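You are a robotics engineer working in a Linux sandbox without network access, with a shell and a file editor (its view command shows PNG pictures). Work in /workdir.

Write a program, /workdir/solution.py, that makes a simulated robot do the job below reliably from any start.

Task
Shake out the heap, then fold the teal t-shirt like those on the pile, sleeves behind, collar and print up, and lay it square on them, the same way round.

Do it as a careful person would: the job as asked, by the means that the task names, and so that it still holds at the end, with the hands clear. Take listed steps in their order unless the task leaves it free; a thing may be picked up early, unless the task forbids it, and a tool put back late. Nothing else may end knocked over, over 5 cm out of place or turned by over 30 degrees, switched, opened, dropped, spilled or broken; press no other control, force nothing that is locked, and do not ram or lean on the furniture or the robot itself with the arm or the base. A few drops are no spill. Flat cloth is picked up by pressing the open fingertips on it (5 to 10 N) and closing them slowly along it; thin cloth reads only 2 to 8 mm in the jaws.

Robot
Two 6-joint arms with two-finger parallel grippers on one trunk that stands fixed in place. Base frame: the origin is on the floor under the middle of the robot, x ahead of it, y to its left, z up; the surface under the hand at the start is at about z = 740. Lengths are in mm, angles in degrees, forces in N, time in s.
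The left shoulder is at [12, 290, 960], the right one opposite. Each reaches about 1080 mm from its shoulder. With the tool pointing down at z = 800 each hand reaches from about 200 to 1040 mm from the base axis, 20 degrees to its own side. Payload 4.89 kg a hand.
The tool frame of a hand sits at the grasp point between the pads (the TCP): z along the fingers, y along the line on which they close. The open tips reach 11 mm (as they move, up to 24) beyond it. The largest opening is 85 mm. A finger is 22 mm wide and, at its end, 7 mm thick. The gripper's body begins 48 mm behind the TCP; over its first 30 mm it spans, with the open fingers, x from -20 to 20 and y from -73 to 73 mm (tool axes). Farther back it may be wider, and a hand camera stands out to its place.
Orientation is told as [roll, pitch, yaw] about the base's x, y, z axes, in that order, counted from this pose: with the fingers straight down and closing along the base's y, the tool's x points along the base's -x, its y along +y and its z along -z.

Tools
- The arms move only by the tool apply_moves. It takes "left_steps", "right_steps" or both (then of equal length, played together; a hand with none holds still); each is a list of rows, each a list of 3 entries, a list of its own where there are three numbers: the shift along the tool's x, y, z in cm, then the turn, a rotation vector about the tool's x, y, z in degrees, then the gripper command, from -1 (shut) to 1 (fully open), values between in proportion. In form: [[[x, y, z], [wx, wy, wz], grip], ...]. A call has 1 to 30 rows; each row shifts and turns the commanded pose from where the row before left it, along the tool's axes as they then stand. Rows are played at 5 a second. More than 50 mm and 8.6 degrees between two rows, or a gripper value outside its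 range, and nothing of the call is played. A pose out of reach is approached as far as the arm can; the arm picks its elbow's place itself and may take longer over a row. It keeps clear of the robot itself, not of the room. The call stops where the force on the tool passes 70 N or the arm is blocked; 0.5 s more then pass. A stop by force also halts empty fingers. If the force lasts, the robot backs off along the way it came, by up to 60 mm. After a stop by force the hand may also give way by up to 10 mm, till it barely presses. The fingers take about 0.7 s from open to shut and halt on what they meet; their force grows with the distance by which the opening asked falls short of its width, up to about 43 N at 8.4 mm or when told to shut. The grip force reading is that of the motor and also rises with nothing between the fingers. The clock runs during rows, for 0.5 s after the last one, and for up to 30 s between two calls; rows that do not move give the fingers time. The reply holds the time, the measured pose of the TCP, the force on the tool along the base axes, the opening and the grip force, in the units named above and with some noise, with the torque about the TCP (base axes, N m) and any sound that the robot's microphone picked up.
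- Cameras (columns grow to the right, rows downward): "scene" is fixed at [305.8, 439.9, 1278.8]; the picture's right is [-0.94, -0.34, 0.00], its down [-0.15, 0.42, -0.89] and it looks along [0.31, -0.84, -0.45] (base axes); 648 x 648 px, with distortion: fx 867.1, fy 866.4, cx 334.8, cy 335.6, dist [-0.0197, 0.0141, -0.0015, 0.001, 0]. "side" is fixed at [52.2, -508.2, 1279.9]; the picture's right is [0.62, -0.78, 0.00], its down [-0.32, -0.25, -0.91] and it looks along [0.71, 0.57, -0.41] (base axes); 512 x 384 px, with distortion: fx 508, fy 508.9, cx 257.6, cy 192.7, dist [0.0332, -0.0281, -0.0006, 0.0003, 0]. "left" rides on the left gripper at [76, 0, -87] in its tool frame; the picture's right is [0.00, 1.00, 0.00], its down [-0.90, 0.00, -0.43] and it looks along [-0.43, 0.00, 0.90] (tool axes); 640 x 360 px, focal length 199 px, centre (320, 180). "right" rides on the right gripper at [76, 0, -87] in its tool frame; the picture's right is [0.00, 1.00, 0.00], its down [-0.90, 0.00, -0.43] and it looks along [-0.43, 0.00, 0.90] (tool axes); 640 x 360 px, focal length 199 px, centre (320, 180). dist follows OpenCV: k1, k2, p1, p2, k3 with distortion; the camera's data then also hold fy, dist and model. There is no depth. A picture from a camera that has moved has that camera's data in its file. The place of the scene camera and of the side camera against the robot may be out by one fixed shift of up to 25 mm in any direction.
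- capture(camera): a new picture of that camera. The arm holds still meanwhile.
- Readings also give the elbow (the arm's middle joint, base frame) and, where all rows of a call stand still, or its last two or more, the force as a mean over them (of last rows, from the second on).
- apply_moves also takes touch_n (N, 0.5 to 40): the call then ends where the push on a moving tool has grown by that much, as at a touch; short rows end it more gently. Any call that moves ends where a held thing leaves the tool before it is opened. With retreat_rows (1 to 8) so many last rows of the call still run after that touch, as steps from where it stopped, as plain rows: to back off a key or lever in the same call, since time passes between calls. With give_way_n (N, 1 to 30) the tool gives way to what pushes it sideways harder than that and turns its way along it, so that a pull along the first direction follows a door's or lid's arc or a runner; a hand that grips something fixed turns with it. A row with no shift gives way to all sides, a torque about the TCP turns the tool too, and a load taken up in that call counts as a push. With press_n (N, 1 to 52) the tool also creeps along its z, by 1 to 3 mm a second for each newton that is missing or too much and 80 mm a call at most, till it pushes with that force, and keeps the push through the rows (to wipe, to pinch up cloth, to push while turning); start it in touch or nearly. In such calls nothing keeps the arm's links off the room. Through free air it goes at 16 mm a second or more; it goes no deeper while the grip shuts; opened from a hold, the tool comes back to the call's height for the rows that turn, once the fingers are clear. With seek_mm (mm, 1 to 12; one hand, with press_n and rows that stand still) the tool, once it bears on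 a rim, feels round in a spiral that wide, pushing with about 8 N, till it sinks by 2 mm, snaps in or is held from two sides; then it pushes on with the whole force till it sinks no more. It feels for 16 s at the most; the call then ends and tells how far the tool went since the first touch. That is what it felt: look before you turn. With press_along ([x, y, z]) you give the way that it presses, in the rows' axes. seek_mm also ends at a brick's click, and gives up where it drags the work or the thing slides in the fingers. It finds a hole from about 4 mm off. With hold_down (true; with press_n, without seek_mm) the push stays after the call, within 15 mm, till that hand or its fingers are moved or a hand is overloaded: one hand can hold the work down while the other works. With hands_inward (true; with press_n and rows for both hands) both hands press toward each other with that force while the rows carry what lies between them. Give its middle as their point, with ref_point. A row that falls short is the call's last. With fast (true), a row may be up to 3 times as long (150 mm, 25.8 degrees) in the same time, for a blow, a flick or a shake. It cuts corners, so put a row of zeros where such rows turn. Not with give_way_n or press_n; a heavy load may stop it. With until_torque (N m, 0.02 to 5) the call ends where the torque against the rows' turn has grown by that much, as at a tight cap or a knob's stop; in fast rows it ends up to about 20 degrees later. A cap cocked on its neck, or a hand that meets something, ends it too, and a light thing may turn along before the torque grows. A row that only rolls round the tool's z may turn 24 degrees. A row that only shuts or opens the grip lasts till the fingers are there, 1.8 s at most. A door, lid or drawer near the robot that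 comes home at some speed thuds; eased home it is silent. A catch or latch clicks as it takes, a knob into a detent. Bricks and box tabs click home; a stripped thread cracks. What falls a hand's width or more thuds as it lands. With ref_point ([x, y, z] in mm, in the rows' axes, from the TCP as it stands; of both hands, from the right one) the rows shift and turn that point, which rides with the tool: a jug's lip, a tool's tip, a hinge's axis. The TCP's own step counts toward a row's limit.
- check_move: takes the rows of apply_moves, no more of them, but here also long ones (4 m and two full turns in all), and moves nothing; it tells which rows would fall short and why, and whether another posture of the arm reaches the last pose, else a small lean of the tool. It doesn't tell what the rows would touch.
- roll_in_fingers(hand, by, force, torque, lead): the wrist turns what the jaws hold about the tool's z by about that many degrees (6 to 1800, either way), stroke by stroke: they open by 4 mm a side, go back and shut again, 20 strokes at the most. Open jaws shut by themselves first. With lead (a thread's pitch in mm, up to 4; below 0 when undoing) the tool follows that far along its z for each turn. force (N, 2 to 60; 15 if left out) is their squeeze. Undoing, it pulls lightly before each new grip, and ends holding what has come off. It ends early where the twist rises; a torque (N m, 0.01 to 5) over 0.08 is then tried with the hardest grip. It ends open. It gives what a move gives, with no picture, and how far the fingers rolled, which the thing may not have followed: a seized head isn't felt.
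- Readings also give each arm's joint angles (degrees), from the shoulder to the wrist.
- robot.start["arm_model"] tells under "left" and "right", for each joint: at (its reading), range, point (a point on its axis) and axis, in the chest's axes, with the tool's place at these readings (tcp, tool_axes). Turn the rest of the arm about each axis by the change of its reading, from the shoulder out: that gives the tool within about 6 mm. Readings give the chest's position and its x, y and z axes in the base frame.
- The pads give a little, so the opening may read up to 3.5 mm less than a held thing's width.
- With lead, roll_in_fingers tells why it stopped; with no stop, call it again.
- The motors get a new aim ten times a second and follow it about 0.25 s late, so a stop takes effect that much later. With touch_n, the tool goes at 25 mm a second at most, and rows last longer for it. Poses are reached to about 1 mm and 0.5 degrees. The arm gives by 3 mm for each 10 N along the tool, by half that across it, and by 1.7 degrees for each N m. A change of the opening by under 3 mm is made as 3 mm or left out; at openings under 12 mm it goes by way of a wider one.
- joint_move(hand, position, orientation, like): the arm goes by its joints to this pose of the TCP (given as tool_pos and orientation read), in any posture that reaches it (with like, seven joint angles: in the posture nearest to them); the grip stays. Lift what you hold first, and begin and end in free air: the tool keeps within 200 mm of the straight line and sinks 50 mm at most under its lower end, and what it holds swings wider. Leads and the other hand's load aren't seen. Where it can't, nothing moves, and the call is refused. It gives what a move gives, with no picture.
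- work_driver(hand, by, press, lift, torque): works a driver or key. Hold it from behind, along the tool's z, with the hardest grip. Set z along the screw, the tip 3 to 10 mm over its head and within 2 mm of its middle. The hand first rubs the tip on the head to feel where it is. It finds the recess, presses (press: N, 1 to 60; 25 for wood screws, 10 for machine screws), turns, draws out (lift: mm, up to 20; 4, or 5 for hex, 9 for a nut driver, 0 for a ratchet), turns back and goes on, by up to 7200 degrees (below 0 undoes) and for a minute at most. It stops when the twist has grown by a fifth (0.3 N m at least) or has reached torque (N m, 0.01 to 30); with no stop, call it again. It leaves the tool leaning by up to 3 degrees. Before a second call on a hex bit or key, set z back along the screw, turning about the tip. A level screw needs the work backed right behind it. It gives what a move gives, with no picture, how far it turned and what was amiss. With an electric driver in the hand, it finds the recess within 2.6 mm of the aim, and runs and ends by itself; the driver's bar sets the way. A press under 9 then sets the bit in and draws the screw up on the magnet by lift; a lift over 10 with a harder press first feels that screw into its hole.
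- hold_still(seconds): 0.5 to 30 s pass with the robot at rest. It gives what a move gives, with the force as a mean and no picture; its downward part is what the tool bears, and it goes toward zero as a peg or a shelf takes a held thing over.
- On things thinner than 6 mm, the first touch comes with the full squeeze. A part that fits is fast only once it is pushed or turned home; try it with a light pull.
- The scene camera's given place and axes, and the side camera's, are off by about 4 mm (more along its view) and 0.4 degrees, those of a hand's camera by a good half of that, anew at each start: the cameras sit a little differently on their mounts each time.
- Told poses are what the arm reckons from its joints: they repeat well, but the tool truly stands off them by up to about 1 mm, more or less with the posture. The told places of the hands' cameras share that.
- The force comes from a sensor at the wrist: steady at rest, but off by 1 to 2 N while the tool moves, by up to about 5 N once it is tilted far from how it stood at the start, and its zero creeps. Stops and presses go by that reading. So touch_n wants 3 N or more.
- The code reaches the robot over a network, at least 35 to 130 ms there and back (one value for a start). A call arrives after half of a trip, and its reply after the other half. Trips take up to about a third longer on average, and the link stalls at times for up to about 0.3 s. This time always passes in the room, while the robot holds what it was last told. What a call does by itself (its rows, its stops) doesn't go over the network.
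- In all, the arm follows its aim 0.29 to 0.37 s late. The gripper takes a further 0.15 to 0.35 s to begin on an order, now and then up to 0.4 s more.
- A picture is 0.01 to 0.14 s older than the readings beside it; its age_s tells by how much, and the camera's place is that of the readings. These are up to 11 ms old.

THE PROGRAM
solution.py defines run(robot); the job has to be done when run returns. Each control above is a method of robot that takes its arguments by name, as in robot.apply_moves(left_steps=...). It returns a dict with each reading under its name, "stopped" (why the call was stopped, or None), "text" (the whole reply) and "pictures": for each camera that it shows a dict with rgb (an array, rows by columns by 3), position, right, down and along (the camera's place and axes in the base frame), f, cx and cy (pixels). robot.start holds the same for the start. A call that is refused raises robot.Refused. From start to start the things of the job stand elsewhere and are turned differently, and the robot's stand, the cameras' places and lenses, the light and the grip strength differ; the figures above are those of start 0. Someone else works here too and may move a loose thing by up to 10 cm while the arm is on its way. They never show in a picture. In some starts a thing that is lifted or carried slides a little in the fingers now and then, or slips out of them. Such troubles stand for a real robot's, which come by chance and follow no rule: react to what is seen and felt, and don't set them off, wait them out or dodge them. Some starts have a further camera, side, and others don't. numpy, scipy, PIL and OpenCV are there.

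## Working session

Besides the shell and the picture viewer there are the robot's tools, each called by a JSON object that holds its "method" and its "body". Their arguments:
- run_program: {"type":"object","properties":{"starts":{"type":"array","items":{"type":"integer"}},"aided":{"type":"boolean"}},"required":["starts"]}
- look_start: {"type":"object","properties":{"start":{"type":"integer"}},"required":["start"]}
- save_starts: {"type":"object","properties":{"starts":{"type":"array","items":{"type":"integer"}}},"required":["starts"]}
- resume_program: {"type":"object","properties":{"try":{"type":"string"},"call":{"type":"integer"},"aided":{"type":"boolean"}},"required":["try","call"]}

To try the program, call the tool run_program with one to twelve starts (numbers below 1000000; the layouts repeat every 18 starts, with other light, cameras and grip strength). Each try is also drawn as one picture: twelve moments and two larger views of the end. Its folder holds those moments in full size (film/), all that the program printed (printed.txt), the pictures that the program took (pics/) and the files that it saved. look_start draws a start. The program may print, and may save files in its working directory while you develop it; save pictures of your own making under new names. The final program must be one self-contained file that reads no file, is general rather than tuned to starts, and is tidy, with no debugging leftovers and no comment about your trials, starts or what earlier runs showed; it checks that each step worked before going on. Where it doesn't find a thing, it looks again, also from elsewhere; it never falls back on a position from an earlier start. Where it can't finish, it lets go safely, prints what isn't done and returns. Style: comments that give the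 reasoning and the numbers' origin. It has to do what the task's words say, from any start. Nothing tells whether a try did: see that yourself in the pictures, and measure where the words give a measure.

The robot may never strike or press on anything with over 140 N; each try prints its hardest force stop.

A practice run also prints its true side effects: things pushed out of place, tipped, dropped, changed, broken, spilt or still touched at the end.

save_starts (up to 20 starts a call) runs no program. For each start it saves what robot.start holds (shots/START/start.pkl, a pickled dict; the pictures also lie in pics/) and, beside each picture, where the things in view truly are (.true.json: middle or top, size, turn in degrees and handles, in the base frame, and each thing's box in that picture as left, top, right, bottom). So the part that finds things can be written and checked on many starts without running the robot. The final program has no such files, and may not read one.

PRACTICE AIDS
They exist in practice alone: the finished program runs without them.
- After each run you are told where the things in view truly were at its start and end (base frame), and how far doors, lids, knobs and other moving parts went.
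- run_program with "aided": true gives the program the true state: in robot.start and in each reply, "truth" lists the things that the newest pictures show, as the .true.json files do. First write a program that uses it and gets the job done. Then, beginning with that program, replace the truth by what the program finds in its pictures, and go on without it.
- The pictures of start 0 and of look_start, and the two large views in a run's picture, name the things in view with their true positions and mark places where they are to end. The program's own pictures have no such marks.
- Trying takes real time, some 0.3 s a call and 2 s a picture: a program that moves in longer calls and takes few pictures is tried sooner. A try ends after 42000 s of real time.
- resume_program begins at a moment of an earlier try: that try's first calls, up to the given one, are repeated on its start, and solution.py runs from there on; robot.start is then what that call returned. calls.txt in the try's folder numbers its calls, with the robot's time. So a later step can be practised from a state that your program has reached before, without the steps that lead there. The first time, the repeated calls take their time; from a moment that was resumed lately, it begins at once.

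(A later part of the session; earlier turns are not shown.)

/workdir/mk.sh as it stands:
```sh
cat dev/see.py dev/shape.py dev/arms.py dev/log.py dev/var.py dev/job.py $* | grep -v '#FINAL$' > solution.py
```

```bash
cd /workdir; cat dev/see.py dev/shape.py dev/arms.py
```

```text
"""Shake out the heaped t-shirt, fold it like those on the pile and lay it square on them.

1. Shake out. The shirt is hung by a loose end, then by that end and the one farthest from it, then by its two
   hem corners. Laid down from there it lies flat, print down, with the collar toward the robot.
2. Fold. Each side goes onto the back together with its sleeve; then the hem is brought to the collar.
3. Stack. The packet is lifted by its fold and laid on the pile, loose ends first. That turns it over, so that
   collar and print are up and the collar points away from the robot.

All is measured with the hand cameras, which are the best calibrated and can be brought right over the cloth.
Lengths are in mm and angles in degrees, in the robot's base frame; a heading counts from x toward y.
"""
import time, pickle #DEV
from collections import namedtuple

import cv2
import numpy as np
from scipy import ndimage
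from scipy.spatial.transform import Rotation

# ---------------------------------------------------------------------------------------------------------------
# Seeing: the pictures are redrawn as one plan of the table, on which cloth is told by its colour.

TABLE_Z = 740.0
CELL = 2.0                        # about one pixel of a hand camera from 400 mm up
X_FAR, Y_LEFT = 1300.0, 900.0     # the plan covers all that the arms can reach
GRID_X, GRID_Y = np.meshgrid(np.arange(X_FAR, 100, -CELL), np.arange(Y_LEFT, -1000, -CELL), indexing='ij')
GRID = np.stack([GRID_X, GRID_Y], -1)
# The pixels of a hand camera that its own open fingers cover.
OWN_FINGERS = np.array([(0, 360), (0, 345), (115, 272), (165, 260), (225, 205), (262, 205), (262, 262), (250, 314),
                        (390, 314), (380, 262), (380, 205), (418, 205), (478, 260), (528, 272), (640, 345),
                        (640, 360)], np.int32)


def unit(degrees):
    return np.array([np.cos(np.radians(degrees)), np.sin(np.radians(degrees))])


def heading(vector):
    return float(np.degrees(np.arctan2(vector[1], vector[0])))


def wrap(degrees, period=360.0):
    return (degrees + period / 2) % period - period / 2


def to_cell(xy):
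    xy = np.asarray(xy, float)
    return np.stack([(Y_LEFT - xy[..., 1]) / CELL, (X_FAR - xy[..., 0]) / CELL], -1)


def from_cell(cell):
    cell = np.asarray(cell, float)
    return np.stack([X_FAR - cell[..., 1] * CELL, Y_LEFT - cell[..., 0] * CELL], -1)


def disc(radius):
    n = 2 * int(round(radius / CELL)) + 1
    return cv2.getStructuringElement(cv2.MORPH_ELLIPSE, (n, n))


def grow(mask, mm):
    return cv2.distanceTransform((~mask).astype(np.uint8), cv2.DIST_L2, 5) * CELL <= mm


def area(mask):
    return mask.sum() * CELL ** 2


def filled(polygon):
    return cv2.fillPoly(np.zeros(GRID_X.shape, np.uint8), [np.round(to_cell(polygon)).astype(np.int32)], 1) > 0


def hull(mask):
    return filled(cv2.convexHull(GRID[mask].astype(np.float32))[:, 0])


def pieces(mask, least):
    """The connected parts of a mask that cover at least so many mm2, the largest first."""
    labels, _ = ndimage.label(mask)
    sizes = np.bincount(labels.ravel())[1:] * CELL ** 2
    return [labels == i + 1 for i in np.argsort(-sizes) if sizes[i] >= least]


def project(picture, points):
    rays = points - picture['position']
    scale = picture['f'] / np.maximum(rays @ picture['along'], 1e-3)
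    return picture['cx'] + scale * (rays @ picture['right']), picture['cy'] + scale * (rays @ picture['down'])


def balanced(picture):
    """The picture without its colour cast. The table is grey, and fills most of the rows above the fingers."""
    rgb = picture['rgb'].astype(np.float32) + 1
    level = rgb.mean(-1)
    grey = (np.ptp(rgb, axis=-1) < 0.3 * level) & (level > 60) & (level < 245)
    grey[210:] = False
    cast = np.median(rgb[grey] / level[grey][:, None], axis=0) if grey.sum() > 500 else np.ones(3)
    return (rgb / cast).astype(np.float32)


class View:
    """A plan of the level z; each spot is taken from the nearest camera that sees it."""

    def __init__(self, pictures, z=TABLE_Z + 4):
        points = np.dstack([GRID, np.full(GRID_X.shape, z)])
        self.rgb = np.zeros(points.shape, np.float32)
        nearest = np.full(GRID_X.shape, np.inf)
        for picture in pictures:
            columns, rows = (a.astype(np.float32) for a in project(picture, points))
            clear = np.ones(picture['rgb'].shape[:2], np.uint8)
            cv2.fillPoly(clear, [OWN_FINGERS], 0)
            clear[[0, -1]] = clear[:, [0, -1]] = 0
            away = np.linalg.norm(points - picture['position'], axis=-1)
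            take = (cv2.remap(clear, columns, rows, cv2.INTER_NEAREST) > 0) & (away < nearest)
            self.rgb[take] = cv2.remap(balanced(picture), columns, rows, cv2.INTER_LINEAR)[take]
            nearest[take] = away[take]
        self.seen = np.isfinite(nearest)
        r, g, b = np.moveaxis(cv2.GaussianBlur(self.rgb, (0, 0), 0.7) + 1, -1, 0)
        # Ratios hold in any light. Green over red is 0.3 on teal and 0 on grey, so a blurred edge lies halfway.
        self.teal = self.seen & ((g - r) / (g + r) > 0.15) & (g > 0.98 * b) & (g > 22)
        # Green over blue is 0.08 on teal and at least 0.2 on the yellow print, even where that is overexposed.
        # (g - b) / (r - b) is at least 0.7 on the print and 0.5 on wood and cardboard.
        warm = ((g - b) / (g + b) > 0.13) & (r > 0.85 * g)
        self.yellow = self.seen & warm & (g - b > 0.62 * (r - b)) & grow(self.teal, 25)
        self.grey = self.seen & (np.ptp([r, g, b], axis=0) < 0.2 * g) & (g > 45)
        cloth = cv2.morphologyEx((self.teal | self.yellow).astype(np.uint8), cv2.MORPH_OPEN, disc(2))
        self.cloth = ndimage.binary_fill_holes(cloth)

    def gears(self):
        """The middles of the printed gears of which at least half shows (a whole one covers 7000 mm2)."""
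        return [GRID[gear].mean(0) for gear in pieces(ndimage.binary_fill_holes(self.yellow), 3500)]


# ---------------------------------------------------------------------------------------------------------------
# Shapes: the outlines of the flat and of the folded shirt, and how they are found in a plan.

class Frame:
    """A place on the table: v runs along its heading and u to the left of that."""

    def __init__(self, origin, angle):
        self.origin, self.angle = np.asarray(origin, float), float(angle)
        self.axes = np.array([unit(angle + 90), unit(angle)])

    def xy(self, uv):
        return self.origin + np.asarray(uv, float) @ self.axes

    def uv(self, xy):
        return (np.asarray(xy, float) - self.origin) @ self.axes.T


class Pattern:
    """A symmetric outline, given as the named parts of its half with u > 0 and sampled every 12 mm."""

    def __init__(self, half):
        whole = [(name, side, np.array(line, float)[::side] * [side, 1])
                 for side in (1, -1) for name, line in half[::side]]
        self.corners = np.vstack([line for _, _, line in whole])
        samples = []
        for name, side, line in whole:
            for start, step in zip(line, np.diff(line, axis=0)):
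                n = max(1, round(np.linalg.norm(step) / 12))
                outward = np.array([step[1], -step[0]]) / np.linalg.norm(step)
                samples += [(start + (i + 0.5) / n * step, outward, name, side) for i in range(n)]
        self.points, self.normals, self.names, self.sides = (np.array(column) for column in zip(*samples))


# The garment's own measures. Flat, v runs from the collar to the hem; folded, from the fold to the collar.
TEE = Pattern([('collar', [(0, 17), (30, 13), (55, 0)]),
               ('shoulder', [(55, 0), (75, 15), (149, 45)]),
               ('sleeve', [(149, 45), (198, 70), (273, 123), (217, 215), (179, 204)]),
               ('side', [(179, 204), (177, 481)]),
               ('hem', [(177, 481), (0, 481)])])
FOLDED = Pattern([('fold', [(0, -113), (99, -110)]),
                  ('side', [(99, -110), (101, 105)]),
                  ('top', [(101, 105), (0, 108)])])
GEAR = np.array([4.0, -43.0])     # the middle of the print on a folded shirt
PILE_Z = TABLE_Z + 39             # the pile's top: two folded shirts


def border(mask):
    lines, _ = cv2.findContours(mask.astype(np.uint8), cv2.RETR_EXTERNAL, cv2.CHAIN_APPROX_NONE)
    return from_cell(max(lines, key=len)[:, 0])


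def sample(field, xy):
    return ndimage.map_coordinates(field, np.moveaxis(to_cell(xy), -1, 0)[::-1], order=1, mode='nearest')


class Fit(Frame):
    """Where a pattern lies best on a piece of cloth, of which parts may be turned in.

    about: the heading that it must have within 35 degrees. anchor: (uv, xy), a point of it and where that lies.
    Places and turns are complex numbers here, so that many guesses are refined at once.
    """

    def __init__(self, mask, pattern, about=None, anchor=None):
        inside = mask.astype(np.uint8)
        outer, inner = (cv2.distanceTransform(part, cv2.DIST_L2, 5) for part in (1 - inside, inside))
        field = CELL * (outer - inner + inside - 0.5)       # distance from the cloth's edge, negative on the cloth
        rim = border(mask) @ [1, 1j]
        points, normals = pattern.points @ [1j, 1], pattern.normals @ [1j, 1]

        # Each guess lays one point of the pattern on one point of the rim, edge along edge.
        along = np.roll(rim, -8) - np.roll(rim, 8)
        turn = (-1j * along / np.maximum(abs(along), 1e-6))[::6, None] / normals[::3]
        shift = rim[::6, None] - turn * points[::3]
        likely = abs(wrap(np.degrees(np.angle(turn)) - (about or 0))) <= (180 if about is None else 35)
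        if anchor:
            miss = abs(shift + turn * (anchor[0] @ [1j, 1]) - anchor[1] @ [1, 1j])
            likely &= miss <= max(25, miss.min())
        turn, shift = turn[likely][:, None], shift[likely][:, None]

        def match(tolerance, every=1):
            """A point counts where the cloth's edge is near it and runs the same way."""
            p, n = shift + turn * points[::every], turn * normals[::every]
            before, behind = (sample(field, np.stack([q.real, q.imag], -1)) for q in (p + 6 * n, p - 6 * n))
            gap = (before + behind) / 2
            return np.clip((before - behind) / 10, 0, 1) ** 2 * np.exp(-(gap / tolerance) ** 2), gap, p, n

        # The best guesses are refined by damped least squares; a turn counts as the shift that it makes at 200 mm.
        best = np.argsort(-match(14, 2)[0].sum(1))[:120]
        turn, shift = turn[best], shift[best]
        for tolerance in (25, 20, 15, 12, 10, 8, 8, 8):
            weight, gap, p, n = match(tolerance)
            slope = np.stack([n.real, n.imag, ((p - shift).conj() * n).imag / 200], -1)
            normal = np.einsum('hp,hpi,hpj->hij', weight, slope, slope) + 0.3 * np.eye(3)
            step = -np.linalg.solve(normal, np.einsum('hp,hpi->hi', weight * gap, slope)[..., None])
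            shift, turn = shift + step[:, 0] + 1j * step[:, 1], turn * np.exp(1j * step[:, 2] / 200)

        # Cloth can be missing from the pattern but can hardly lie outside it, so that share of the rim counts against.
        weight = match(10)[0]
        corners = pattern.corners[:, ::-1].astype(np.float32)
        spill = np.array([np.mean([cv2.pointPolygonTest(corners, (q.real, q.imag), True) < -20 for q in guess])
                          for guess in (rim[::12] - shift) / turn])
        best = np.argmax(weight.mean(1) - 0.5 * spill)
        super().__init__([shift[best, 0].real, shift[best, 0].imag], np.degrees(np.angle(turn[best, 0])))
        self.pattern, self.weight, self.spill = pattern, weight[best], spill[best]

    def share(self):
        """The share of the pattern's outline that the cloth's edge follows."""
        return float(self.weight.mean())

    def shares(self, name):
        """The same for one part of the outline, on each side of the pattern; the poorer side comes first."""
        part = self.pattern.names == name
        return sorted(self.weight[part & (self.pattern.sides == side)].mean() for side in (1, -1))


class Outline:
    """The edges of a piece of cloth, measured in a frame."""

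    def __init__(self, mask, frame):
        self.uv = frame.uv(border(mask))
        self.frame = frame #DEV

    def extreme(self, axis, sign, at):
        """The median over five neighbouring cuts, so that a small notch or tip doesn't count."""
        cuts = [self.uv[abs(self.uv[:, 1 - axis] - (at + shift)) < 2.5, axis] for shift in (-8, -4, 0, 4, 8)]
        found = [(sign * cut).max() for cut in cuts if len(cut)]
        if not found:
            raise Trouble('a part of the shirt is not where it belongs')
        return sign * float(np.median(found))

    def side(self, sign, v):
        return self.extreme(0, sign, v)

    def end(self, sign, u):
        return self.extreme(1, sign, u)

    def side_line(self, sign, v0, v1):
        """One side as a straight line, u over v."""
        rows = np.arange(v0, v1, 16.0)
        return np.polynomial.Polynomial.fit(rows, [self.side(sign, v) for v in rows], 1).convert()


def loose_end(mask):
    """The spot and the heading of the part that stands out most from a heap: the one with the least cloth round it."""
    rim, cloth = border(mask), GRID[mask]
    crowd = sum(cv2.filter2D(mask.astype(np.float32), -1, disc(r) / disc(r).sum()) for r in (50, 80))
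    lobe = cloth[np.linalg.norm(cloth - rim[np.argmin(sample(crowd, rim))], axis=1) < 75]
    outward = heading(lobe.mean(0) - cloth.mean(0))
    reach = lobe @ unit(outward)
    return lobe[reach > reach.max() - 35].mean(0), outward


def find_pile(view):
    """The pile is the cloth round a gear that fits the folded outline; the gear also tells which way round it lies."""
    fits = [Fit(view.cloth & (np.linalg.norm(GRID - gear, axis=-1) < 230), FOLDED, anchor=(GEAR, gear))
            for gear in view.gears()]
    return max((fit for fit in fits if fit.share() > 0.5), key=Fit.share, default=None)


def near_edge(view, pile):
    """The x of the table's near edge, found in the 500 mm to the left of the pile.

    Should the colours mislead, the pile bounds it: that lies wholly on the table, and near this edge.
    """
    top = cv2.morphologyEx((view.grey | grow(view.cloth, 20)).astype(np.uint8), cv2.MORPH_OPEN, disc(10)) > 0
    column, row = to_cell(pile.origin).astype(int)
    edge = np.median([GRID_X[row + np.argmin(top[row:, c]), c] for c in range(column - 250, column, 4)])
    return float(np.clip(edge, pile.origin[0] - 260, pile.origin[0] - 150))


# ---------------------------------------------------------------------------------------------------------------
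# Moving: poses of the fingertips become rows for apply_moves.

HANDS = ('left', 'right')
SIDE = {'left': 1.0, 'right': -1.0}
DOWN = np.diag([-1.0, 1.0, -1.0])     # the tool's axes at orientation [0, 0, 0]
TIP = 24.0                            # the shut fingertips reach so far beyond the TCP
SHUT, OPEN = 0.0, 85.0
KEEP = np.nan
UPRIGHT = (0.0, 0.0)


class Trouble(Exception):
    """A step has not worked; the job can be begun again."""


class Lost(Exception):
    """A thing can't be found from anywhere; the job can't go on."""


def pose(xy=(KEEP, KEEP), z=KEEP, yaw=KEEP, tilt=(KEEP, KEEP), opening=KEEP):
    """A pose of the shut fingertips; what is left out stays as it is.

    The fingers close along the heading yaw + 90. tilt points the way that they point, and is as long as their lean.
    """
    return np.array([*xy, z, yaw, *tilt, opening], float)


def tool_axes(yaw, tilt):
    lean, turn = (cv2.Rodrigues(np.radians(np.array(vector, float)))[0]
                  for vector in ([tilt[1], -tilt[0], 0], [0, 0, yaw]))
    return lean @ turn @ DOWN


def tip_shortfall(opening):
    """How much shorter open fingers are than shut ones: they swing on 57 mm links (13 mm when fully open)."""
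    return max(0.0, 56.0 - np.sqrt(57.15 ** 2 - (opening / 2 - 4.9) ** 2))


class Arms:
    # From the arm model: the wrist lies 242 mm behind the TCP and hangs on a 100 mm link, 134 mm beside the plane
    # of upper arm and forearm. These two span from 150 to 817 mm; the elbow is kept off both of its limits.
    WRIST, LINK, OFFSET, SPAN = 242.0, 100.0, 134.0, (180.0, 803.0)
    TRUNK = 275.0     # a wrist that stays so far ahead keeps its link clear of the trunk

    def __init__(self, robot):
        self.robot, self.state = robot, dict(robot.start)
        self.base = {h: np.add(robot.start['chest position'], robot.start['arm_model'][h]['point'][0]) for h in HANDS}
        self.aim = {h: self.measured(h) for h in HANDS}

    def axes(self, hand):
        return Rotation.from_euler('xyz', self.state[hand + '_orientation'], degrees=True).as_matrix() @ DOWN

    def tip(self, hand):
        return np.array(self.state[hand + '_tool_pos']) + TIP * self.axes(hand)[:, 2]

    def measured(self, hand):
        """The pose that the hand is in. Under 15 mm its fingers are taken to be shut on something."""
        axes, tip, opening = self.axes(hand), self.tip(hand), self.state[hand + '_opening']
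        tilt = np.degrees(np.arccos(np.clip(-axes[2, 2], -1, 1))) * unit(heading(axes[:, 2]))
        yaw = heading((tool_axes(0, tilt) @ DOWN).T @ axes[:, 1]) - 90
        return pose(tip[:2], tip[2], wrap(yaw), tilt, opening if opening > 15 else SHUT)

    def holds(self, hand, least=1.2):
        """Empty fingers read 0, and a sound pinch of cloth 2 to 8 mm."""
        return self.aim[hand][6] == SHUT and self.state[hand + '_opening'] > least

    def wrist(self, hand, tip, axes):
        return tip - (TIP + self.WRIST) * axes[:, 2] - self.base[hand]

    def stretch(self, hand, tip, axes):
        """How far upper arm and forearm have to span for this pose."""
        wrist = self.wrist(hand, tip, axes)
        plane = heading(wrist) + SIDE[hand] * np.degrees(np.arcsin(min(1.0, self.OFFSET / np.hypot(*wrist[:2]))))
        link = np.cross(axes[:, 2], [*unit(plane + 90), 0])
        end = wrist - self.LINK * link / np.linalg.norm(link)
        return np.hypot(end[:2] @ unit(plane), end[2])

    def cramp(self, hand, tip, axes):
        """By how much this pose is too near the robot."""
        ahead = (self.base[hand] + self.wrist(hand, tip, axes))[0]
        return max(0.0, self.TRUNK - ahead, self.SPAN[0] - self.stretch(hand, tip, axes))

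    def reaching(self, hand, p):
        """TCP, tool axes and opening for a pose. Cloth doesn't mind a lean, so the hand leans as its reach needs:
        outward where the arm would be too short, and back toward the robot where the arm would be cramped.
        """
        outward = unit(heading(p[:3] - self.base[hand]) + 5 * SIDE[hand])
        least = np.inf
        for lean in range(80):
            leaning = tool_axes(p[3], p[4:6] + lean * outward)
            stretch = self.stretch(hand, p[:3], leaning)
            if stretch > least - 0.3:
                break
            axes, least = leaning, stretch
            if stretch < self.SPAN[1]:
                break
        for lean in range(1, 60):
            if not self.cramp(hand, p[:3], axes):
                break
            axes = tool_axes(p[3], p[4:6] - (lean, 0))
        return p[:3] - TIP * axes[:, 2], axes, p[6]

    @staticmethod
    def rows(path):
        return [[(axes.T @ (there - here) / 10).tolist(),
                 Rotation.from_matrix(axes.T @ new_axes).as_rotvec(degrees=True).tolist(),
                 float(np.clip(2 * opening / OPEN - 1, -1, 1))]
                for (here, axes, _), (there, new_axes, opening) in zip(path, path[1:])]

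    def move(self, *legs, step=45.0, **options):
        """Goes through the legs in straight lines, by at most step mm a row.

        A leg maps hands to poses. It may have a 'step' of its own, and 'rows', the least that it lasts.
        """
        hands = [h for h in HANDS if any(h in leg for leg in legs)]
        now = {h: np.r_[self.tip(h), self.aim[h][3:]] for h in hands}
        path = {h: [(np.array(self.state[h + '_tool_pos']), self.axes(h), now[h][6])] for h in hands}
        for leg in legs:
            goal = {h: np.where(np.isnan(leg.get(h, pose())), now[h], leg.get(h, pose())) for h in hands}
            length = max(np.linalg.norm((goal[h] - now[h])[:3]) for h in hands)
            least = max(leg.get('rows', 1), int(np.ceil(length / leg.get('step', step))))
            for n in range(least, least + 40):      # a row may turn by 25.8 degrees, or by 8.6 in a press
                part = {h: [self.reaching(h, p) for p in np.linspace(now[h], goal[h], n + 1)] for h in hands}
                if max(np.linalg.norm(row[1]) for h in hands for row in self.rows(part[h])) <= (7.5 if options else 20):
                    break
            for h in hands:
                path[h] += part[h][1:]
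            now = goal
        self.aim.update(now)
        rows = {h: self.rows(path[h]) for h in hands}
        for i in range(0, len(rows[hands[0]]), 30):
            self.play({h + '_steps': rows[h][i:i + 30] for h in hands}, options)
        # A call ends without a word at a row that is out of reach. The next move then starts from where the hand is.
        miss = max(np.linalg.norm(self.tip(h) - now[h][:3]) for h in hands)
        if miss > 20:
            self.aim.update({h: np.r_[self.measured(h)[:6], now[h][6]] for h in hands})
        if miss > 60:
            raise Trouble('a pose is out of reach')

    def play(self, steps, options):
        shift, turn = np.max([np.linalg.norm(row[:2], axis=1) for rows in steps.values() for row in rows], axis=0)
        fast = {'fast': True} if shift > 4.99 or turn > 8.55 else {}
        try:
            self.state.update(self.robot.apply_moves(**steps, **fast, **options))
            LOG(self, options) #DEV
            fault = self.state['stopped']
        except self.robot.Refused as refusal:
            fault = refusal
        if fault:
            self.aim = {h: self.measured(h) for h in HANDS}
            raise Trouble(f'a move was not carried out ({fault})')

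    def picture(self, hand):
        reply = self.robot.capture(camera=hand) #DEV
        LOGP(self, hand, reply); return reply['pictures'][hand] #DEV
        return self.robot.capture(camera=hand)['pictures'][hand]

    def stance(self, hand, xy, closing, wanted=0.0):
        """Yaw and tilt for a pinch that closes as nearly along the given heading as the reach allows.

        The hand leans only about its closing line, so that both tips bear, and as nearly as it can by the wanted
        angle. Of the two yaws that close alike it takes the one that keeps its camera away from the other hand.
        """
        choices = []
        for swing in (0, 15, -15, 30, -30, 45, -45, 60, -60, 75, -75, 90):
            yaw = wrap(closing + swing - 90 + 45 * SIDE[hand], 180) - 45 * SIDE[hand]
            away = unit(yaw) * np.sign(unit(yaw) @ (xy - self.base[hand][:2]))
            for lean in range(-21, 36, 3):
                place = hand, np.r_[xy, TABLE_Z], tool_axes(yaw, lean * away)
                short = max(self.cramp(*place), self.stretch(*place) - self.SPAN[1] + 3)
                choices.append((abs(swing) + 1.5 * abs(lean - wanted) + 20 * short, yaw, lean * away))
        return min(choices, key=lambda choice: choice[0])[1:]

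    def pinch(self, spots, opening, top=TABLE_Z + 4, over=66.0):
        """Presses the open tips on the cloth with 7 N and shuts them along it.

        spots maps hands to (xy, closing heading) and perhaps a wanted lean. top is the height of the cloth, and
        over the room kept above it on the way there.
        """
        stances = {h: self.stance(h, *spot) for h, spot in spots.items()}
        # A leaning finger meets the cloth with a corner, some 9 mm beside its middle.
        low = {h: top - tip_shortfall(opening) + 9 * np.sin(np.radians(np.hypot(*stances[h][1]))) for h in spots}
        self.move({h: pose(spots[h][0], top + over, *stances[h], opening) for h in spots},
                  {'step': 40, **{h: pose(z=low[h] + 10) for h in spots}}, {h: pose(z=low[h]) for h in spots}, step=100)
        if any(np.linalg.norm(self.tip(h)[:2] - spots[h][0]) > 15 for h in spots):
            raise Trouble('a hand does not reach its spot')
        self.move({'rows': 2, **{h: pose() for h in spots}}, {h: pose(opening=SHUT) for h in spots}, press_n=7.0)
```

```bash
cd /workdir; cat dev/log.py dev/ev2.py dev/sum.sh dev/tr2.py dev/tr.py; sh mk.sh; python3 -c "import ast;ast.parse(open('solution.py').read())"
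```

```text
T0 = time.time(); TRUTH = {}
def LOG(a, options):
    s = a.state
    print(f"  [{time.time()-T0:5.0f}] t={s['t']} {options or ''} {s['stopped'] or ''}", *[f"| {h[0]} {np.round(a.tip(h)).astype(int).tolist()} {np.round(s[h+'_orientation']).astype(int).tolist()} F{s[h+'_wrist_force']} o{s[h+'_opening']}" for h in HANDS], file=LOGF, flush=True)
    for h in HANDS:
        e = np.linalg.norm(a.tip(h)[:2] - a.aim[h][:2])
        if e > 8: print('     SHORT', h, round(e), file=LOGF, flush=True)
    extra = [l for l in s['text'].split('\n') if not l.startswith(('t:', 'left', 'right', 'chest', 'stopped'))]
    if extra: print('     TEXT', extra, file=LOGF, flush=True)
    for t in s.get('truth') or []:
        if t['name'] == 'teal t-shirt' and VERBOSE: print('        truth', [np.round(t[k]).astype(int).tolist() for k in ('own_corners', 'neck')], t['top_z'], file=LOGF, flush=True)
VERBOSE = True
PILE = {}
def LOGP(a, hand, reply):
    for t in reply.get('truth') or []:
        if t['name'].startswith('folded') and t['centre'][2] > 760: PILE.update(t)
    for t in reply.get('truth') or []:
        if t['name'] == 'teal t-shirt':
            TRUTH.update(t); print(f"  pic {hand} t={a.state['t']}", [np.round(t[k]).astype(int).tolist() for k in ('own_corners', 'neck')], t['lies_open'], t['top_z'], file=LOGF, flush=True)
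LOGF = open('log.txt', 'w')
def say(*a): print(*a, file=LOGF, flush=True)
NSHOT = [0]
def show(view, name, marks=(), polys=()):
    im = view.rgb.clip(0, 255).astype(np.uint8)
    for p in marks: cv2.circle(im, tuple(np.round(to_cell(p[:2])).astype(int).tolist()), 3, (255, 0, 0), 1)
    for p in polys: cv2.polylines(im, [np.round(to_cell(p)).astype(np.int32)], True, (255, 0, 255), 1)
    NSHOT[0] += 1
    cv2.imwrite(f'v{NSHOT[0]:02d}_{name}.png', im[..., ::-1])
def guarded(f):
    def g(robot):
        import traceback
        try: f(robot)
        except Exception as e:
            traceback.print_exc(file=LOGF); LOGF.flush(); print('EXC', repr(e)[:150])
    return g
HEAPS = {0: [637, -92], 1: [505, 48], 2: [544, -22], 3: [527, -72], 4: [745, -224], 5: [670, 117], 6: [664, 0], 7: [509, 85], 8: [428, 117], 9: [534, 88], 10: [585, 129], 11: [569, -56], 12: [601, -35], 13: [658, 4], 14: [616, 13], 15: [529, -60], 16: [605, 70], 17: [731, 17]}
def layout(robot):
    T = [t for t in robot.start.get('truth', []) if t['name'] == 'teal t-shirt']
    return min(HEAPS, key=lambda n: np.hypot(*(np.array(HEAPS[n]) - T[0]['centre'][:2]))) if T else 0
FAKE = False
def parts(f): return ' '.join(f'{n}:{f.shares(n)[0]:.1f}/{f.shares(n)[1]:.1f}' for n in dict.fromkeys(f.pattern.names))
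def profile(o):
    def r(f, *a):
        try: return int(round(f(*a)))
        except Trouble: return None
    return f"L{[r(o.side, 1, v) for v in (50, 135, 200, 300, 380, 450)]} R{[r(o.side, -1, v) for v in (50, 135, 200, 300, 380, 450)]} ends{[[r(o.end, s, u) for u in (80, 55, 0, -55, -80)] for s in (-1, 1)]} top {TRUTH.get('top_z')} neck {np.round(o.frame.uv(TRUTH['neck'][:2])) if TRUTH else ''}"
import sys,re; sys.path.insert(0,'/workdir/dev')
from pv import *
# usage: ev2.py cols rundirs...   packet | end, from the saved plan views
ims=[]
def redraw(f,F,R=165,sc=1.15):
    V,U=np.meshgrid(np.arange(R,-R,-1/sc),np.arange(R*.85,-R*.85,-1/sc),indexing='ij'); c=to_cell(F.xy(np.dstack([U,V]))).astype('f4')
    im=cv2.remap(cv2.imread(f)[...,::-1].copy(),c[...,0],c[...,1],cv2.INTER_CUBIC); o=im.copy()
    cv2.rectangle(o,(int((R*.85-107.5)*sc),int((R-122)*sc)),(int((R*.85+107.5)*sc),int((R+122)*sc)),(255,255,0),1)
    return cv2.addWeighted(im,.5,o,.5,0)
for d in sys.argv[2:]:
    log=open(d+'/log.txt').read(); m=re.findall(r"^pile \[\s*(\S+)\s+(\S+)\s*\] (\S+) \S+ truth (\[.*?\]|None) (\S+)",log,re.M); e=sorted(glob.glob(d+'/v*_end.png'))
    if not e: continue
    m=m[-1]; F=Frame(eval(m[3])[:2],float(m[4])+90) if m[3]!='None' else Frame([float(m[0]),float(m[1])],float(m[2])+1.5)
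    m=re.findall(r'^frame \[\s*(\S+)\s+(\S+)\s*\] (\S+)',log,re.M)[-1]; S=Frame([float(m[0]),float(m[1])],float(m[2]))
    ims+=[label(redraw(sorted(glob.glob(d+'/v*_look.png'))[-1],Frame(S.xy((0,125)),S.angle)),d[5:]),*[redraw(x,F) for x in (e*3)[:int(os.environ.get('N',1))]]]
tile(ims,int(sys.argv[1]),'a')
for d in $*; do echo "$d $(grep ^layout $d/log.txt | sed -E "s/[{}':,]//g; s/rounds.*relay [A-Za-z]*//") | pinches $(grep press_n $d/log.txt | tail -3 | grep -oE ' o[0-9.]+' | tr -d '\no') $(grep -cE 'SHORT' $d/log.txt) $(grep -E 'EMPTY|TROUBLE' $d/log.txt | tr '\n' ' ')"; grep -E "^end" $d/log.txt | sed -E 's/.* top/    top/; s/\. */ /g' | tr '\n' ' '; echo; done
import sys,re; sys.path.insert(0,'/workdir/dev')
from pv import *
# hem corners' u: flat, strip, packet, end; strip edges
R=[]
for d in sys.argv[1:]:
    T=open(d+'/log.txt').read(); L=T.split('\n')
    if '\nend' not in T: continue
    def before(i):
        while not L[i].startswith('  pic'): i-=1
        c,n=eval(re.search(r'\[.*\]',L[i]).group()); return np.array(c+[n])[:,:2]
    f=[i for i,l in enumerate(L) if l.startswith('frame')][-1]; m=re.findall(r'^frame \[\s*(\S+)\s+(\S+)\s*\] (\S+)',L[f])[0]; S=Frame([float(m[0]),float(m[1])],float(m[2]))
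    s=[i for i,l in enumerate(L) if l.startswith('side -1')][-1]; p=[i for i,l in enumerate(L) if l.startswith('packet')][-1]; e=[i for i,l in enumerate(L) if l.startswith('end')][0]
    m=re.findall(r"^pile .* truth (\[.*?\]) (\S+)",T,re.M)[-1]; P=Frame(eval(m[0])[:2],float(m[1])+90)
    l,r=(eval(x) for x in re.findall(r' [LR](\[.*?\])',L[s]))
    row=np.r_[S.uv(before(f))[[0,1,4],0],S.uv(before(s))[[0,1,4],0],l[1],r[1],l[3],r[3],l[5],r[5],S.uv(before(p))[[0,1,4],0],P.uv(before(e))[[0,1,4],0]]; R.append(row)
    print(d[5:].ljust(13),*[' '.join(f'{x:4.0f}' for x in row[a:b])+' |' for a,b in ((0,3),(3,6),(6,12),(12,15),(15,18))])
row=np.mean(R,0); print('mean'.ljust(13),*[' '.join(f'{x:4.0f}' for x in row[a:b])+' |' for a,b in ((0,3),(3,6),(6,12),(12,15),(15,18))])
import sys,re; sys.path.insert(0,'/workdir/dev')
from pv import *
# hem corners and neck relative to the hands during the carry
for d in sys.argv[1:]:
    L=open(d+'/log.txt').read().split('\n'); i0=[i for i,l in enumerate(L) if l.startswith('packet')][0]; print(d); n=0
    for i in range(i0,len(L)):
        m=re.findall(r'\| (l|r) (\[.*?\]) ',L[i])
        if len(m)==2 and 'truth' in L[i+1]:
            l,r=(np.array(eval(x[1])) for x in m); F=Frame((l+r)[:2]/2,heading(l-r)-90); c,neck=eval(L[i+1].split('truth')[1].rsplit(' ',1)[0])
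            n+=1
            if n in (2,3,4,5): print('   hands z',l[2],'hemL hemR slR slL neck',[[*F.uv(p[:2]).round().astype(int).tolist(),p[2]] for p in c+[neck]])
```

{"method": "run_program", "body": {"starts": [107,103,91,94,95,98,96,99,102,104,105,106], "aided": true}}

```text
start 107: the program ran to its end; ended at 102 s after 47 calls; force stops 0; side effects: none; picture: runs/022_start107/film.png
truly, at the start (base frame, mm): teal t-shirt middle [731.0, 17.0, 775.0], its own corners (two of the hem, then the upper outer ends) [[744.0, -47.0, 741.0], [707.0, 13.0, 741.0], [761.0, 119.0, 741.0], [773.0, 34.0, 741.0]], the middle of its top edge [755.0, 29.0, 816.0], 17% lying open; folded teal t-shirt middle [666.0, -290.0, 771.0], turned -82.0 degrees; folded teal t-shirt middle [678.0, -279.0, 750.0], turned -85.0 degrees
truly, at the end (base frame, mm): teal t-shirt middle [769.0, 122.0, 747.0], its own corners (two of the hem, then the upper outer ends) [[503.0, 200.0, 742.0], [589.0, -5.0, 742.0], [926.0, -62.0, 769.0], [822.0, 261.0, 741.0]], the middle of its top edge [901.0, 149.0, 742.0], 72% lying open; folded teal t-shirt middle [666.0, -290.0, 771.0], turned -82.0 degrees; folded teal t-shirt middle [678.0, -279.0, 750.0], turned -85.0 degrees
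Mishap: the fingers closed on nothing.
Not done: the shirt is not folded and stacked.

start 103: the program ran to its end; ended at 156 s after 89 calls; force stops 0; side effects: none; picture: runs/022_start103/film.png
truly, at the start (base frame, mm): teal t-shirt middle [658.0, 4.0, 775.0], its own corners (two of the hem, then the upper outer ends) [[688.0, -54.0, 741.0], [636.0, -7.0, 741.0], [657.0, 110.0, 741.0], [693.0, 32.0, 741.0]], the middle of its top edge [678.0, 23.0, 816.0], 17% lying open; folded teal t-shirt middle [570.0, -289.0, 771.0], turned -74.0 degrees; folded teal t-shirt middle [579.0, -276.0, 750.0], turned -77.0 degrees
truly, at the end (base frame, mm): teal t-shirt middle [572.0, -289.0, 796.0], its own corners (two of the hem, then the upper outer ends) [[659.0, -215.0, 786.0], [702.0, -349.0, 788.0], [637.0, -337.0, 797.0], [569.0, -250.0, 800.0]], the middle of its top edge [689.0, -249.0, 773.0], 28% lying open; folded teal t-shirt middle [570.0, -289.0, 771.0], turned -74.0 degrees; folded teal t-shirt middle [579.0, -276.0, 750.0], turned -77.0 degrees
Done: the shirt lies folded on the pile.

start 91: the program ran to its end; ended at 168 s after 89 calls; force stops 0; side effects: none; picture: runs/022_start91/film.png
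truly, at the start (base frame, mm): teal t-shirt middle [505.0, 48.0, 775.0], its own corners (two of the hem, then the upper outer ends) [[516.0, -16.0, 741.0], [481.0, 44.0, 741.0], [536.0, 150.0, 741.0], [547.0, 64.0, 741.0]], the middle of its top edge [529.0, 60.0, 816.0], 17% lying open; folded teal t-shirt middle [428.0, -237.0, 771.0], turned -68.0 degrees; folded teal t-shirt middle [437.0, -227.0, 750.0], turned -71.0 degrees
truly, at the end (base frame, mm): teal t-shirt middle [422.0, -242.0, 795.0], its own corners (two of the hem, then the upper outer ends) [[498.0, -172.0, 801.0], [537.0, -243.0, 790.0], [470.0, -282.0, 798.0], [431.0, -186.0, 793.0]], the middle of its top edge [536.0, -185.0, 780.0], 27% lying open; folded teal t-shirt middle [428.0, -237.0, 771.0], turned -68.0 degrees; folded teal t-shirt middle [437.0, -227.0, 750.0], turned -71.0 degrees
Done: the shirt lies folded on the pile.

start 94: the program ran to its end; ended at 200 s after 107 calls; force stops 0; side effects: none; picture: runs/022_start94/film.png
truly, at the start (base frame, mm): teal t-shirt middle [745.0, -224.0, 775.0], its own corners (two of the hem, then the upper outer ends) [[771.0, -284.0, 741.0], [723.0, -234.0, 741.0], [753.0, -118.0, 741.0], [783.0, -199.0, 741.0]], the middle of its top edge [766.0, -208.0, 816.0], 17% lying open; folded teal t-shirt middle [663.0, -522.0, 771.0], turned -80.0 degrees; folded teal t-shirt middle [675.0, -510.0, 750.0], turned -82.0 degrees
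truly, at the end (base frame, mm): teal t-shirt middle [663.0, -526.0, 795.0], its own corners (two of the hem, then the upper outer ends) [[757.0, -458.0, 793.0], [778.0, -607.0, 777.0], [712.0, -550.0, 793.0], [675.0, -449.0, 799.0]], the middle of its top edge [776.0, -489.0, 781.0], 29% lying open; folded teal t-shirt middle [663.0, -523.0, 771.0], turned -80.0 degrees; folded teal t-shirt middle [675.0, -510.0, 750.0], turned -82.0 degrees
Done: the shirt lies folded on the pile.

start 95: the program ran to its end; ended at 161 s after 89 calls; force stops 0; side effects: none; picture: runs/022_start95/film.png
truly, at the start (base frame, mm): teal t-shirt middle [670.0, 117.0, 775.0], its own corners (two of the hem, then the upper outer ends) [[703.0, 61.0, 741.0], [649.0, 104.0, 741.0], [665.0, 223.0, 741.0], [705.0, 147.0, 741.0]], the middle of its top edge [689.0, 136.0, 816.0], 17% lying open; folded teal t-shirt middle [617.0, -282.0, 771.0], turned -91.0 degrees; folded teal t-shirt middle [625.0, -280.0, 750.0], turned -94.0 degrees
truly, at the end (base frame, mm): teal t-shirt middle [608.0, -282.0, 795.0], its own corners (two of the hem, then the upper outer ends) [[717.0, -252.0, 791.0], [704.0, -330.0, 803.0], [659.0, -324.0, 793.0], [638.0, -219.0, 799.0]], the middle of its top edge [728.0, -283.0, 783.0], 26% lying open; folded teal t-shirt middle [617.0, -282.0, 771.0], turned -91.0 degrees; folded teal t-shirt middle [625.0, -280.0, 750.0], turned -94.0 degrees
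Done: the shirt lies folded on the pile.

start 98: the program ran to its end; ended at 165 s after 89 calls; force stops 0; side effects: none; picture: runs/022_start98/film.png
truly, at the start (base frame, mm): teal t-shirt middle [428.0, 117.0, 775.0], its own corners (two of the hem, then the upper outer ends) [[425.0, 52.0, 741.0], [403.0, 119.0, 741.0], [481.0, 210.0, 741.0], [473.0, 124.0, 741.0]], the middle of its top edge [454.0, 123.0, 816.0], 17% lying open; folded teal t-shirt middle [438.0, -255.0, 771.0], turned -112.0 degrees; folded teal t-shirt middle [448.0, -252.0, 750.0], turned -114.0 degrees
truly, at the end (base frame, mm): teal t-shirt middle [436.0, -260.0, 795.0], its own corners (two of the hem, then the upper outer ends) [[551.0, -255.0, 792.0], [507.0, -375.0, 791.0], [437.0, -321.0, 797.0], [498.0, -219.0, 796.0]], the middle of its top edge [547.0, -303.0, 781.0], 27% lying open; folded teal t-shirt middle [438.0, -255.0, 771.0], turned -112.0 degrees; folded teal t-shirt middle [448.0, -252.0, 750.0], turned -114.0 degrees
Done: the shirt lies folded on the pile.

start 96: the program ran to its end; ended at 164 s after 89 calls; force stops 0; side effects: none; picture: runs/022_start96/film.png
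truly, at the start (base frame, mm): teal t-shirt middle [664.0, 0.0, 775.0], its own corners (two of the hem, then the upper outer ends) [[681.0, -63.0, 741.0], [640.0, -6.0, 741.0], [685.0, 104.0, 741.0], [704.0, 20.0, 741.0]], the middle of its top edge [687.0, 14.0, 816.0], 17% lying open; folded teal t-shirt middle [499.0, -291.0, 771.0], turned -90.0 degrees; folded teal t-shirt middle [508.0, -287.0, 750.0], turned -92.0 degrees
truly, at the end (base frame, mm): teal t-shirt middle [497.0, -293.0, 797.0], its own corners (two of the hem, then the upper outer ends) [[605.0, -225.0, 788.0], [597.0, -374.0, 789.0], [530.0, -367.0, 799.0], [532.0, -264.0, 797.0]], the middle of its top edge [621.0, -286.0, 779.0], 28% lying open; folded teal t-shirt middle [499.0, -291.0, 771.0], turned -90.0 degrees; folded teal t-shirt middle [508.0, -287.0, 750.0], turned -92.0 degrees
Done: the shirt lies folded on the pile.

start 99: the program ran to its end; ended at 148 s after 89 calls; force stops 0; side effects: none; picture: runs/022_start99/film.png
truly, at the start (base frame, mm): teal t-shirt middle [534.0, 88.0, 775.0], its own corners (two of the hem, then the upper outer ends) [[580.0, 43.0, 741.0], [517.0, 71.0, 741.0], [501.0, 190.0, 741.0], [559.0, 126.0, 741.0]], the middle of its top edge [547.0, 112.0, 816.0], 17% lying open; folded teal t-shirt middle [478.0, -337.0, 771.0], turned -73.0 degrees; folded teal t-shirt middle [487.0, -324.0, 750.0], turned -76.0 degrees
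truly, at the end (base frame, mm): teal t-shirt middle [475.0, -342.0, 797.0], its own corners (two of the hem, then the upper outer ends) [[547.0, -260.0, 785.0], [591.0, -369.0, 791.0], [519.0, -399.0, 795.0], [483.0, -274.0, 792.0]], the middle of its top edge [593.0, -315.0, 783.0], 28% lying open; folded teal t-shirt middle [478.0, -337.0, 771.0], turned -73.0 degrees; folded teal t-shirt middle [487.0, -324.0, 750.0], turned -76.0 degrees
Done: the shirt lies folded on the pile.

start 102: the program ran to its end; ended at 156 s after 89 calls; force stops 0; side effects: none; picture: runs/022_start102/film.png
truly, at the start (base frame, mm): teal t-shirt middle [601.0, -35.0, 775.0], its own corners (two of the hem, then the upper outer ends) [[618.0, -98.0, 741.0], [578.0, -41.0, 741.0], [625.0, 69.0, 741.0], [642.0, -16.0, 741.0]], the middle of its top edge [625.0, -22.0, 816.0], 17% lying open; folded teal t-shirt middle [563.0, -320.0, 771.0], turned -93.0 degrees; folded teal t-shirt middle [572.0, -320.0, 750.0], turned -96.0 degrees
truly, at the end (base frame, mm): teal t-shirt middle [564.0, -326.0, 795.0], its own corners (two of the hem, then the upper outer ends) [[667.0, -297.0, 790.0], [671.0, -419.0, 781.0], [613.0, -377.0, 792.0], [590.0, -284.0, 790.0]], the middle of its top edge [684.0, -322.0, 777.0], 28% lying open; folded teal t-shirt middle [563.0, -320.0, 771.0], turned -93.0 degrees; folded teal t-shirt middle [572.0, -320.0, 750.0], turned -96.0 degrees
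Done: the shirt lies folded on the pile.

start 104: the program ran to its end; ended at 167 s after 89 calls; force stops 0; side effects: none; picture: runs/022_start104/film.png
truly, at the start (base frame, mm): teal t-shirt middle [616.0, 13.0, 775.0], its own corners (two of the hem, then the upper outer ends) [[646.0, -45.0, 741.0], [594.0, 2.0, 741.0], [617.0, 119.0, 741.0], [652.0, 40.0, 741.0]], the middle of its top edge [636.0, 31.0, 816.0], 17% lying open; folded teal t-shirt middle [486.0, -269.0, 771.0], turned -77.0 degrees; folded teal t-shirt middle [496.0, -256.0, 750.0], turned -80.0 degrees
truly, at the end (base frame, mm): teal t-shirt middle [484.0, -272.0, 797.0], its own corners (two of the hem, then the upper outer ends) [[580.0, -206.0, 790.0], [597.0, -297.0, 791.0], [522.0, -342.0, 796.0], [511.0, -197.0, 803.0]], the middle of its top edge [603.0, -254.0, 782.0], 27% lying open; folded teal t-shirt middle [486.0, -269.0, 771.0], turned -77.0 degrees; folded teal t-shirt middle [496.0, -256.0, 750.0], turned -80.0 degrees
Done: the shirt lies folded on the pile.

start 105: the program ran to its end; ended at 151 s after 89 calls; force stops 0; side effects: none; picture: runs/022_start105/film.png
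truly, at the start (base frame, mm): teal t-shirt middle [529.0, -60.0, 775.0], its own corners (two of the hem, then the upper outer ends) [[560.0, -117.0, 741.0], [507.0, -71.0, 741.0], [526.0, 47.0, 741.0], [564.0, -31.0, 741.0]], the middle of its top edge [548.0, -41.0, 816.0], 17% lying open; folded teal t-shirt middle [422.0, -386.0, 771.0], turned -89.0 degrees; folded teal t-shirt middle [431.0, -382.0, 750.0], turned -91.0 degrees
truly, at the end (base frame, mm): teal t-shirt middle [415.0, -392.0, 796.0], its own corners (two of the hem, then the upper outer ends) [[527.0, -344.0, 788.0], [524.0, -451.0, 787.0], [441.0, -446.0, 793.0], [450.0, -324.0, 795.0]], the middle of its top edge [540.0, -396.0, 782.0], 27% lying open; folded teal t-shirt middle [422.0, -386.0, 771.0], turned -89.0 degrees; folded teal t-shirt middle [431.0, -382.0, 750.0], turned -91.0 degrees
Done: the shirt lies folded on the pile.

start 106: the program ran to its end; ended at 149 s after 89 calls; force stops 0; side effects: none; picture: runs/022_start106/film.png
truly, at the start (base frame, mm): teal t-shirt middle [605.0, 70.0, 775.0], its own corners (two of the hem, then the upper outer ends) [[610.0, 5.0, 741.0], [580.0, 68.0, 741.0], [646.0, 168.0, 741.0], [649.0, 82.0, 741.0]], the middle of its top edge [630.0, 79.0, 816.0], 17% lying open; folded teal t-shirt middle [565.0, -291.0, 771.0], turned -60.0 degrees; folded teal t-shirt middle [571.0, -283.0, 750.0], turned -63.0 degrees
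truly, at the end (base frame, mm): teal t-shirt middle [551.0, -301.0, 795.0], its own corners (two of the hem, then the upper outer ends) [[634.0, -212.0, 788.0], [676.0, -284.0, 787.0], [601.0, -320.0, 790.0], [521.0, -284.0, 793.0]], the middle of its top edge [649.0, -231.0, 787.0], 26% lying open; folded teal t-shirt middle [565.0, -291.0, 771.0], turned -60.0 degrees; folded teal t-shirt middle [571.0, -283.0, 750.0], turned -63.0 degrees
Done: the shirt lies folded on the pile.
```

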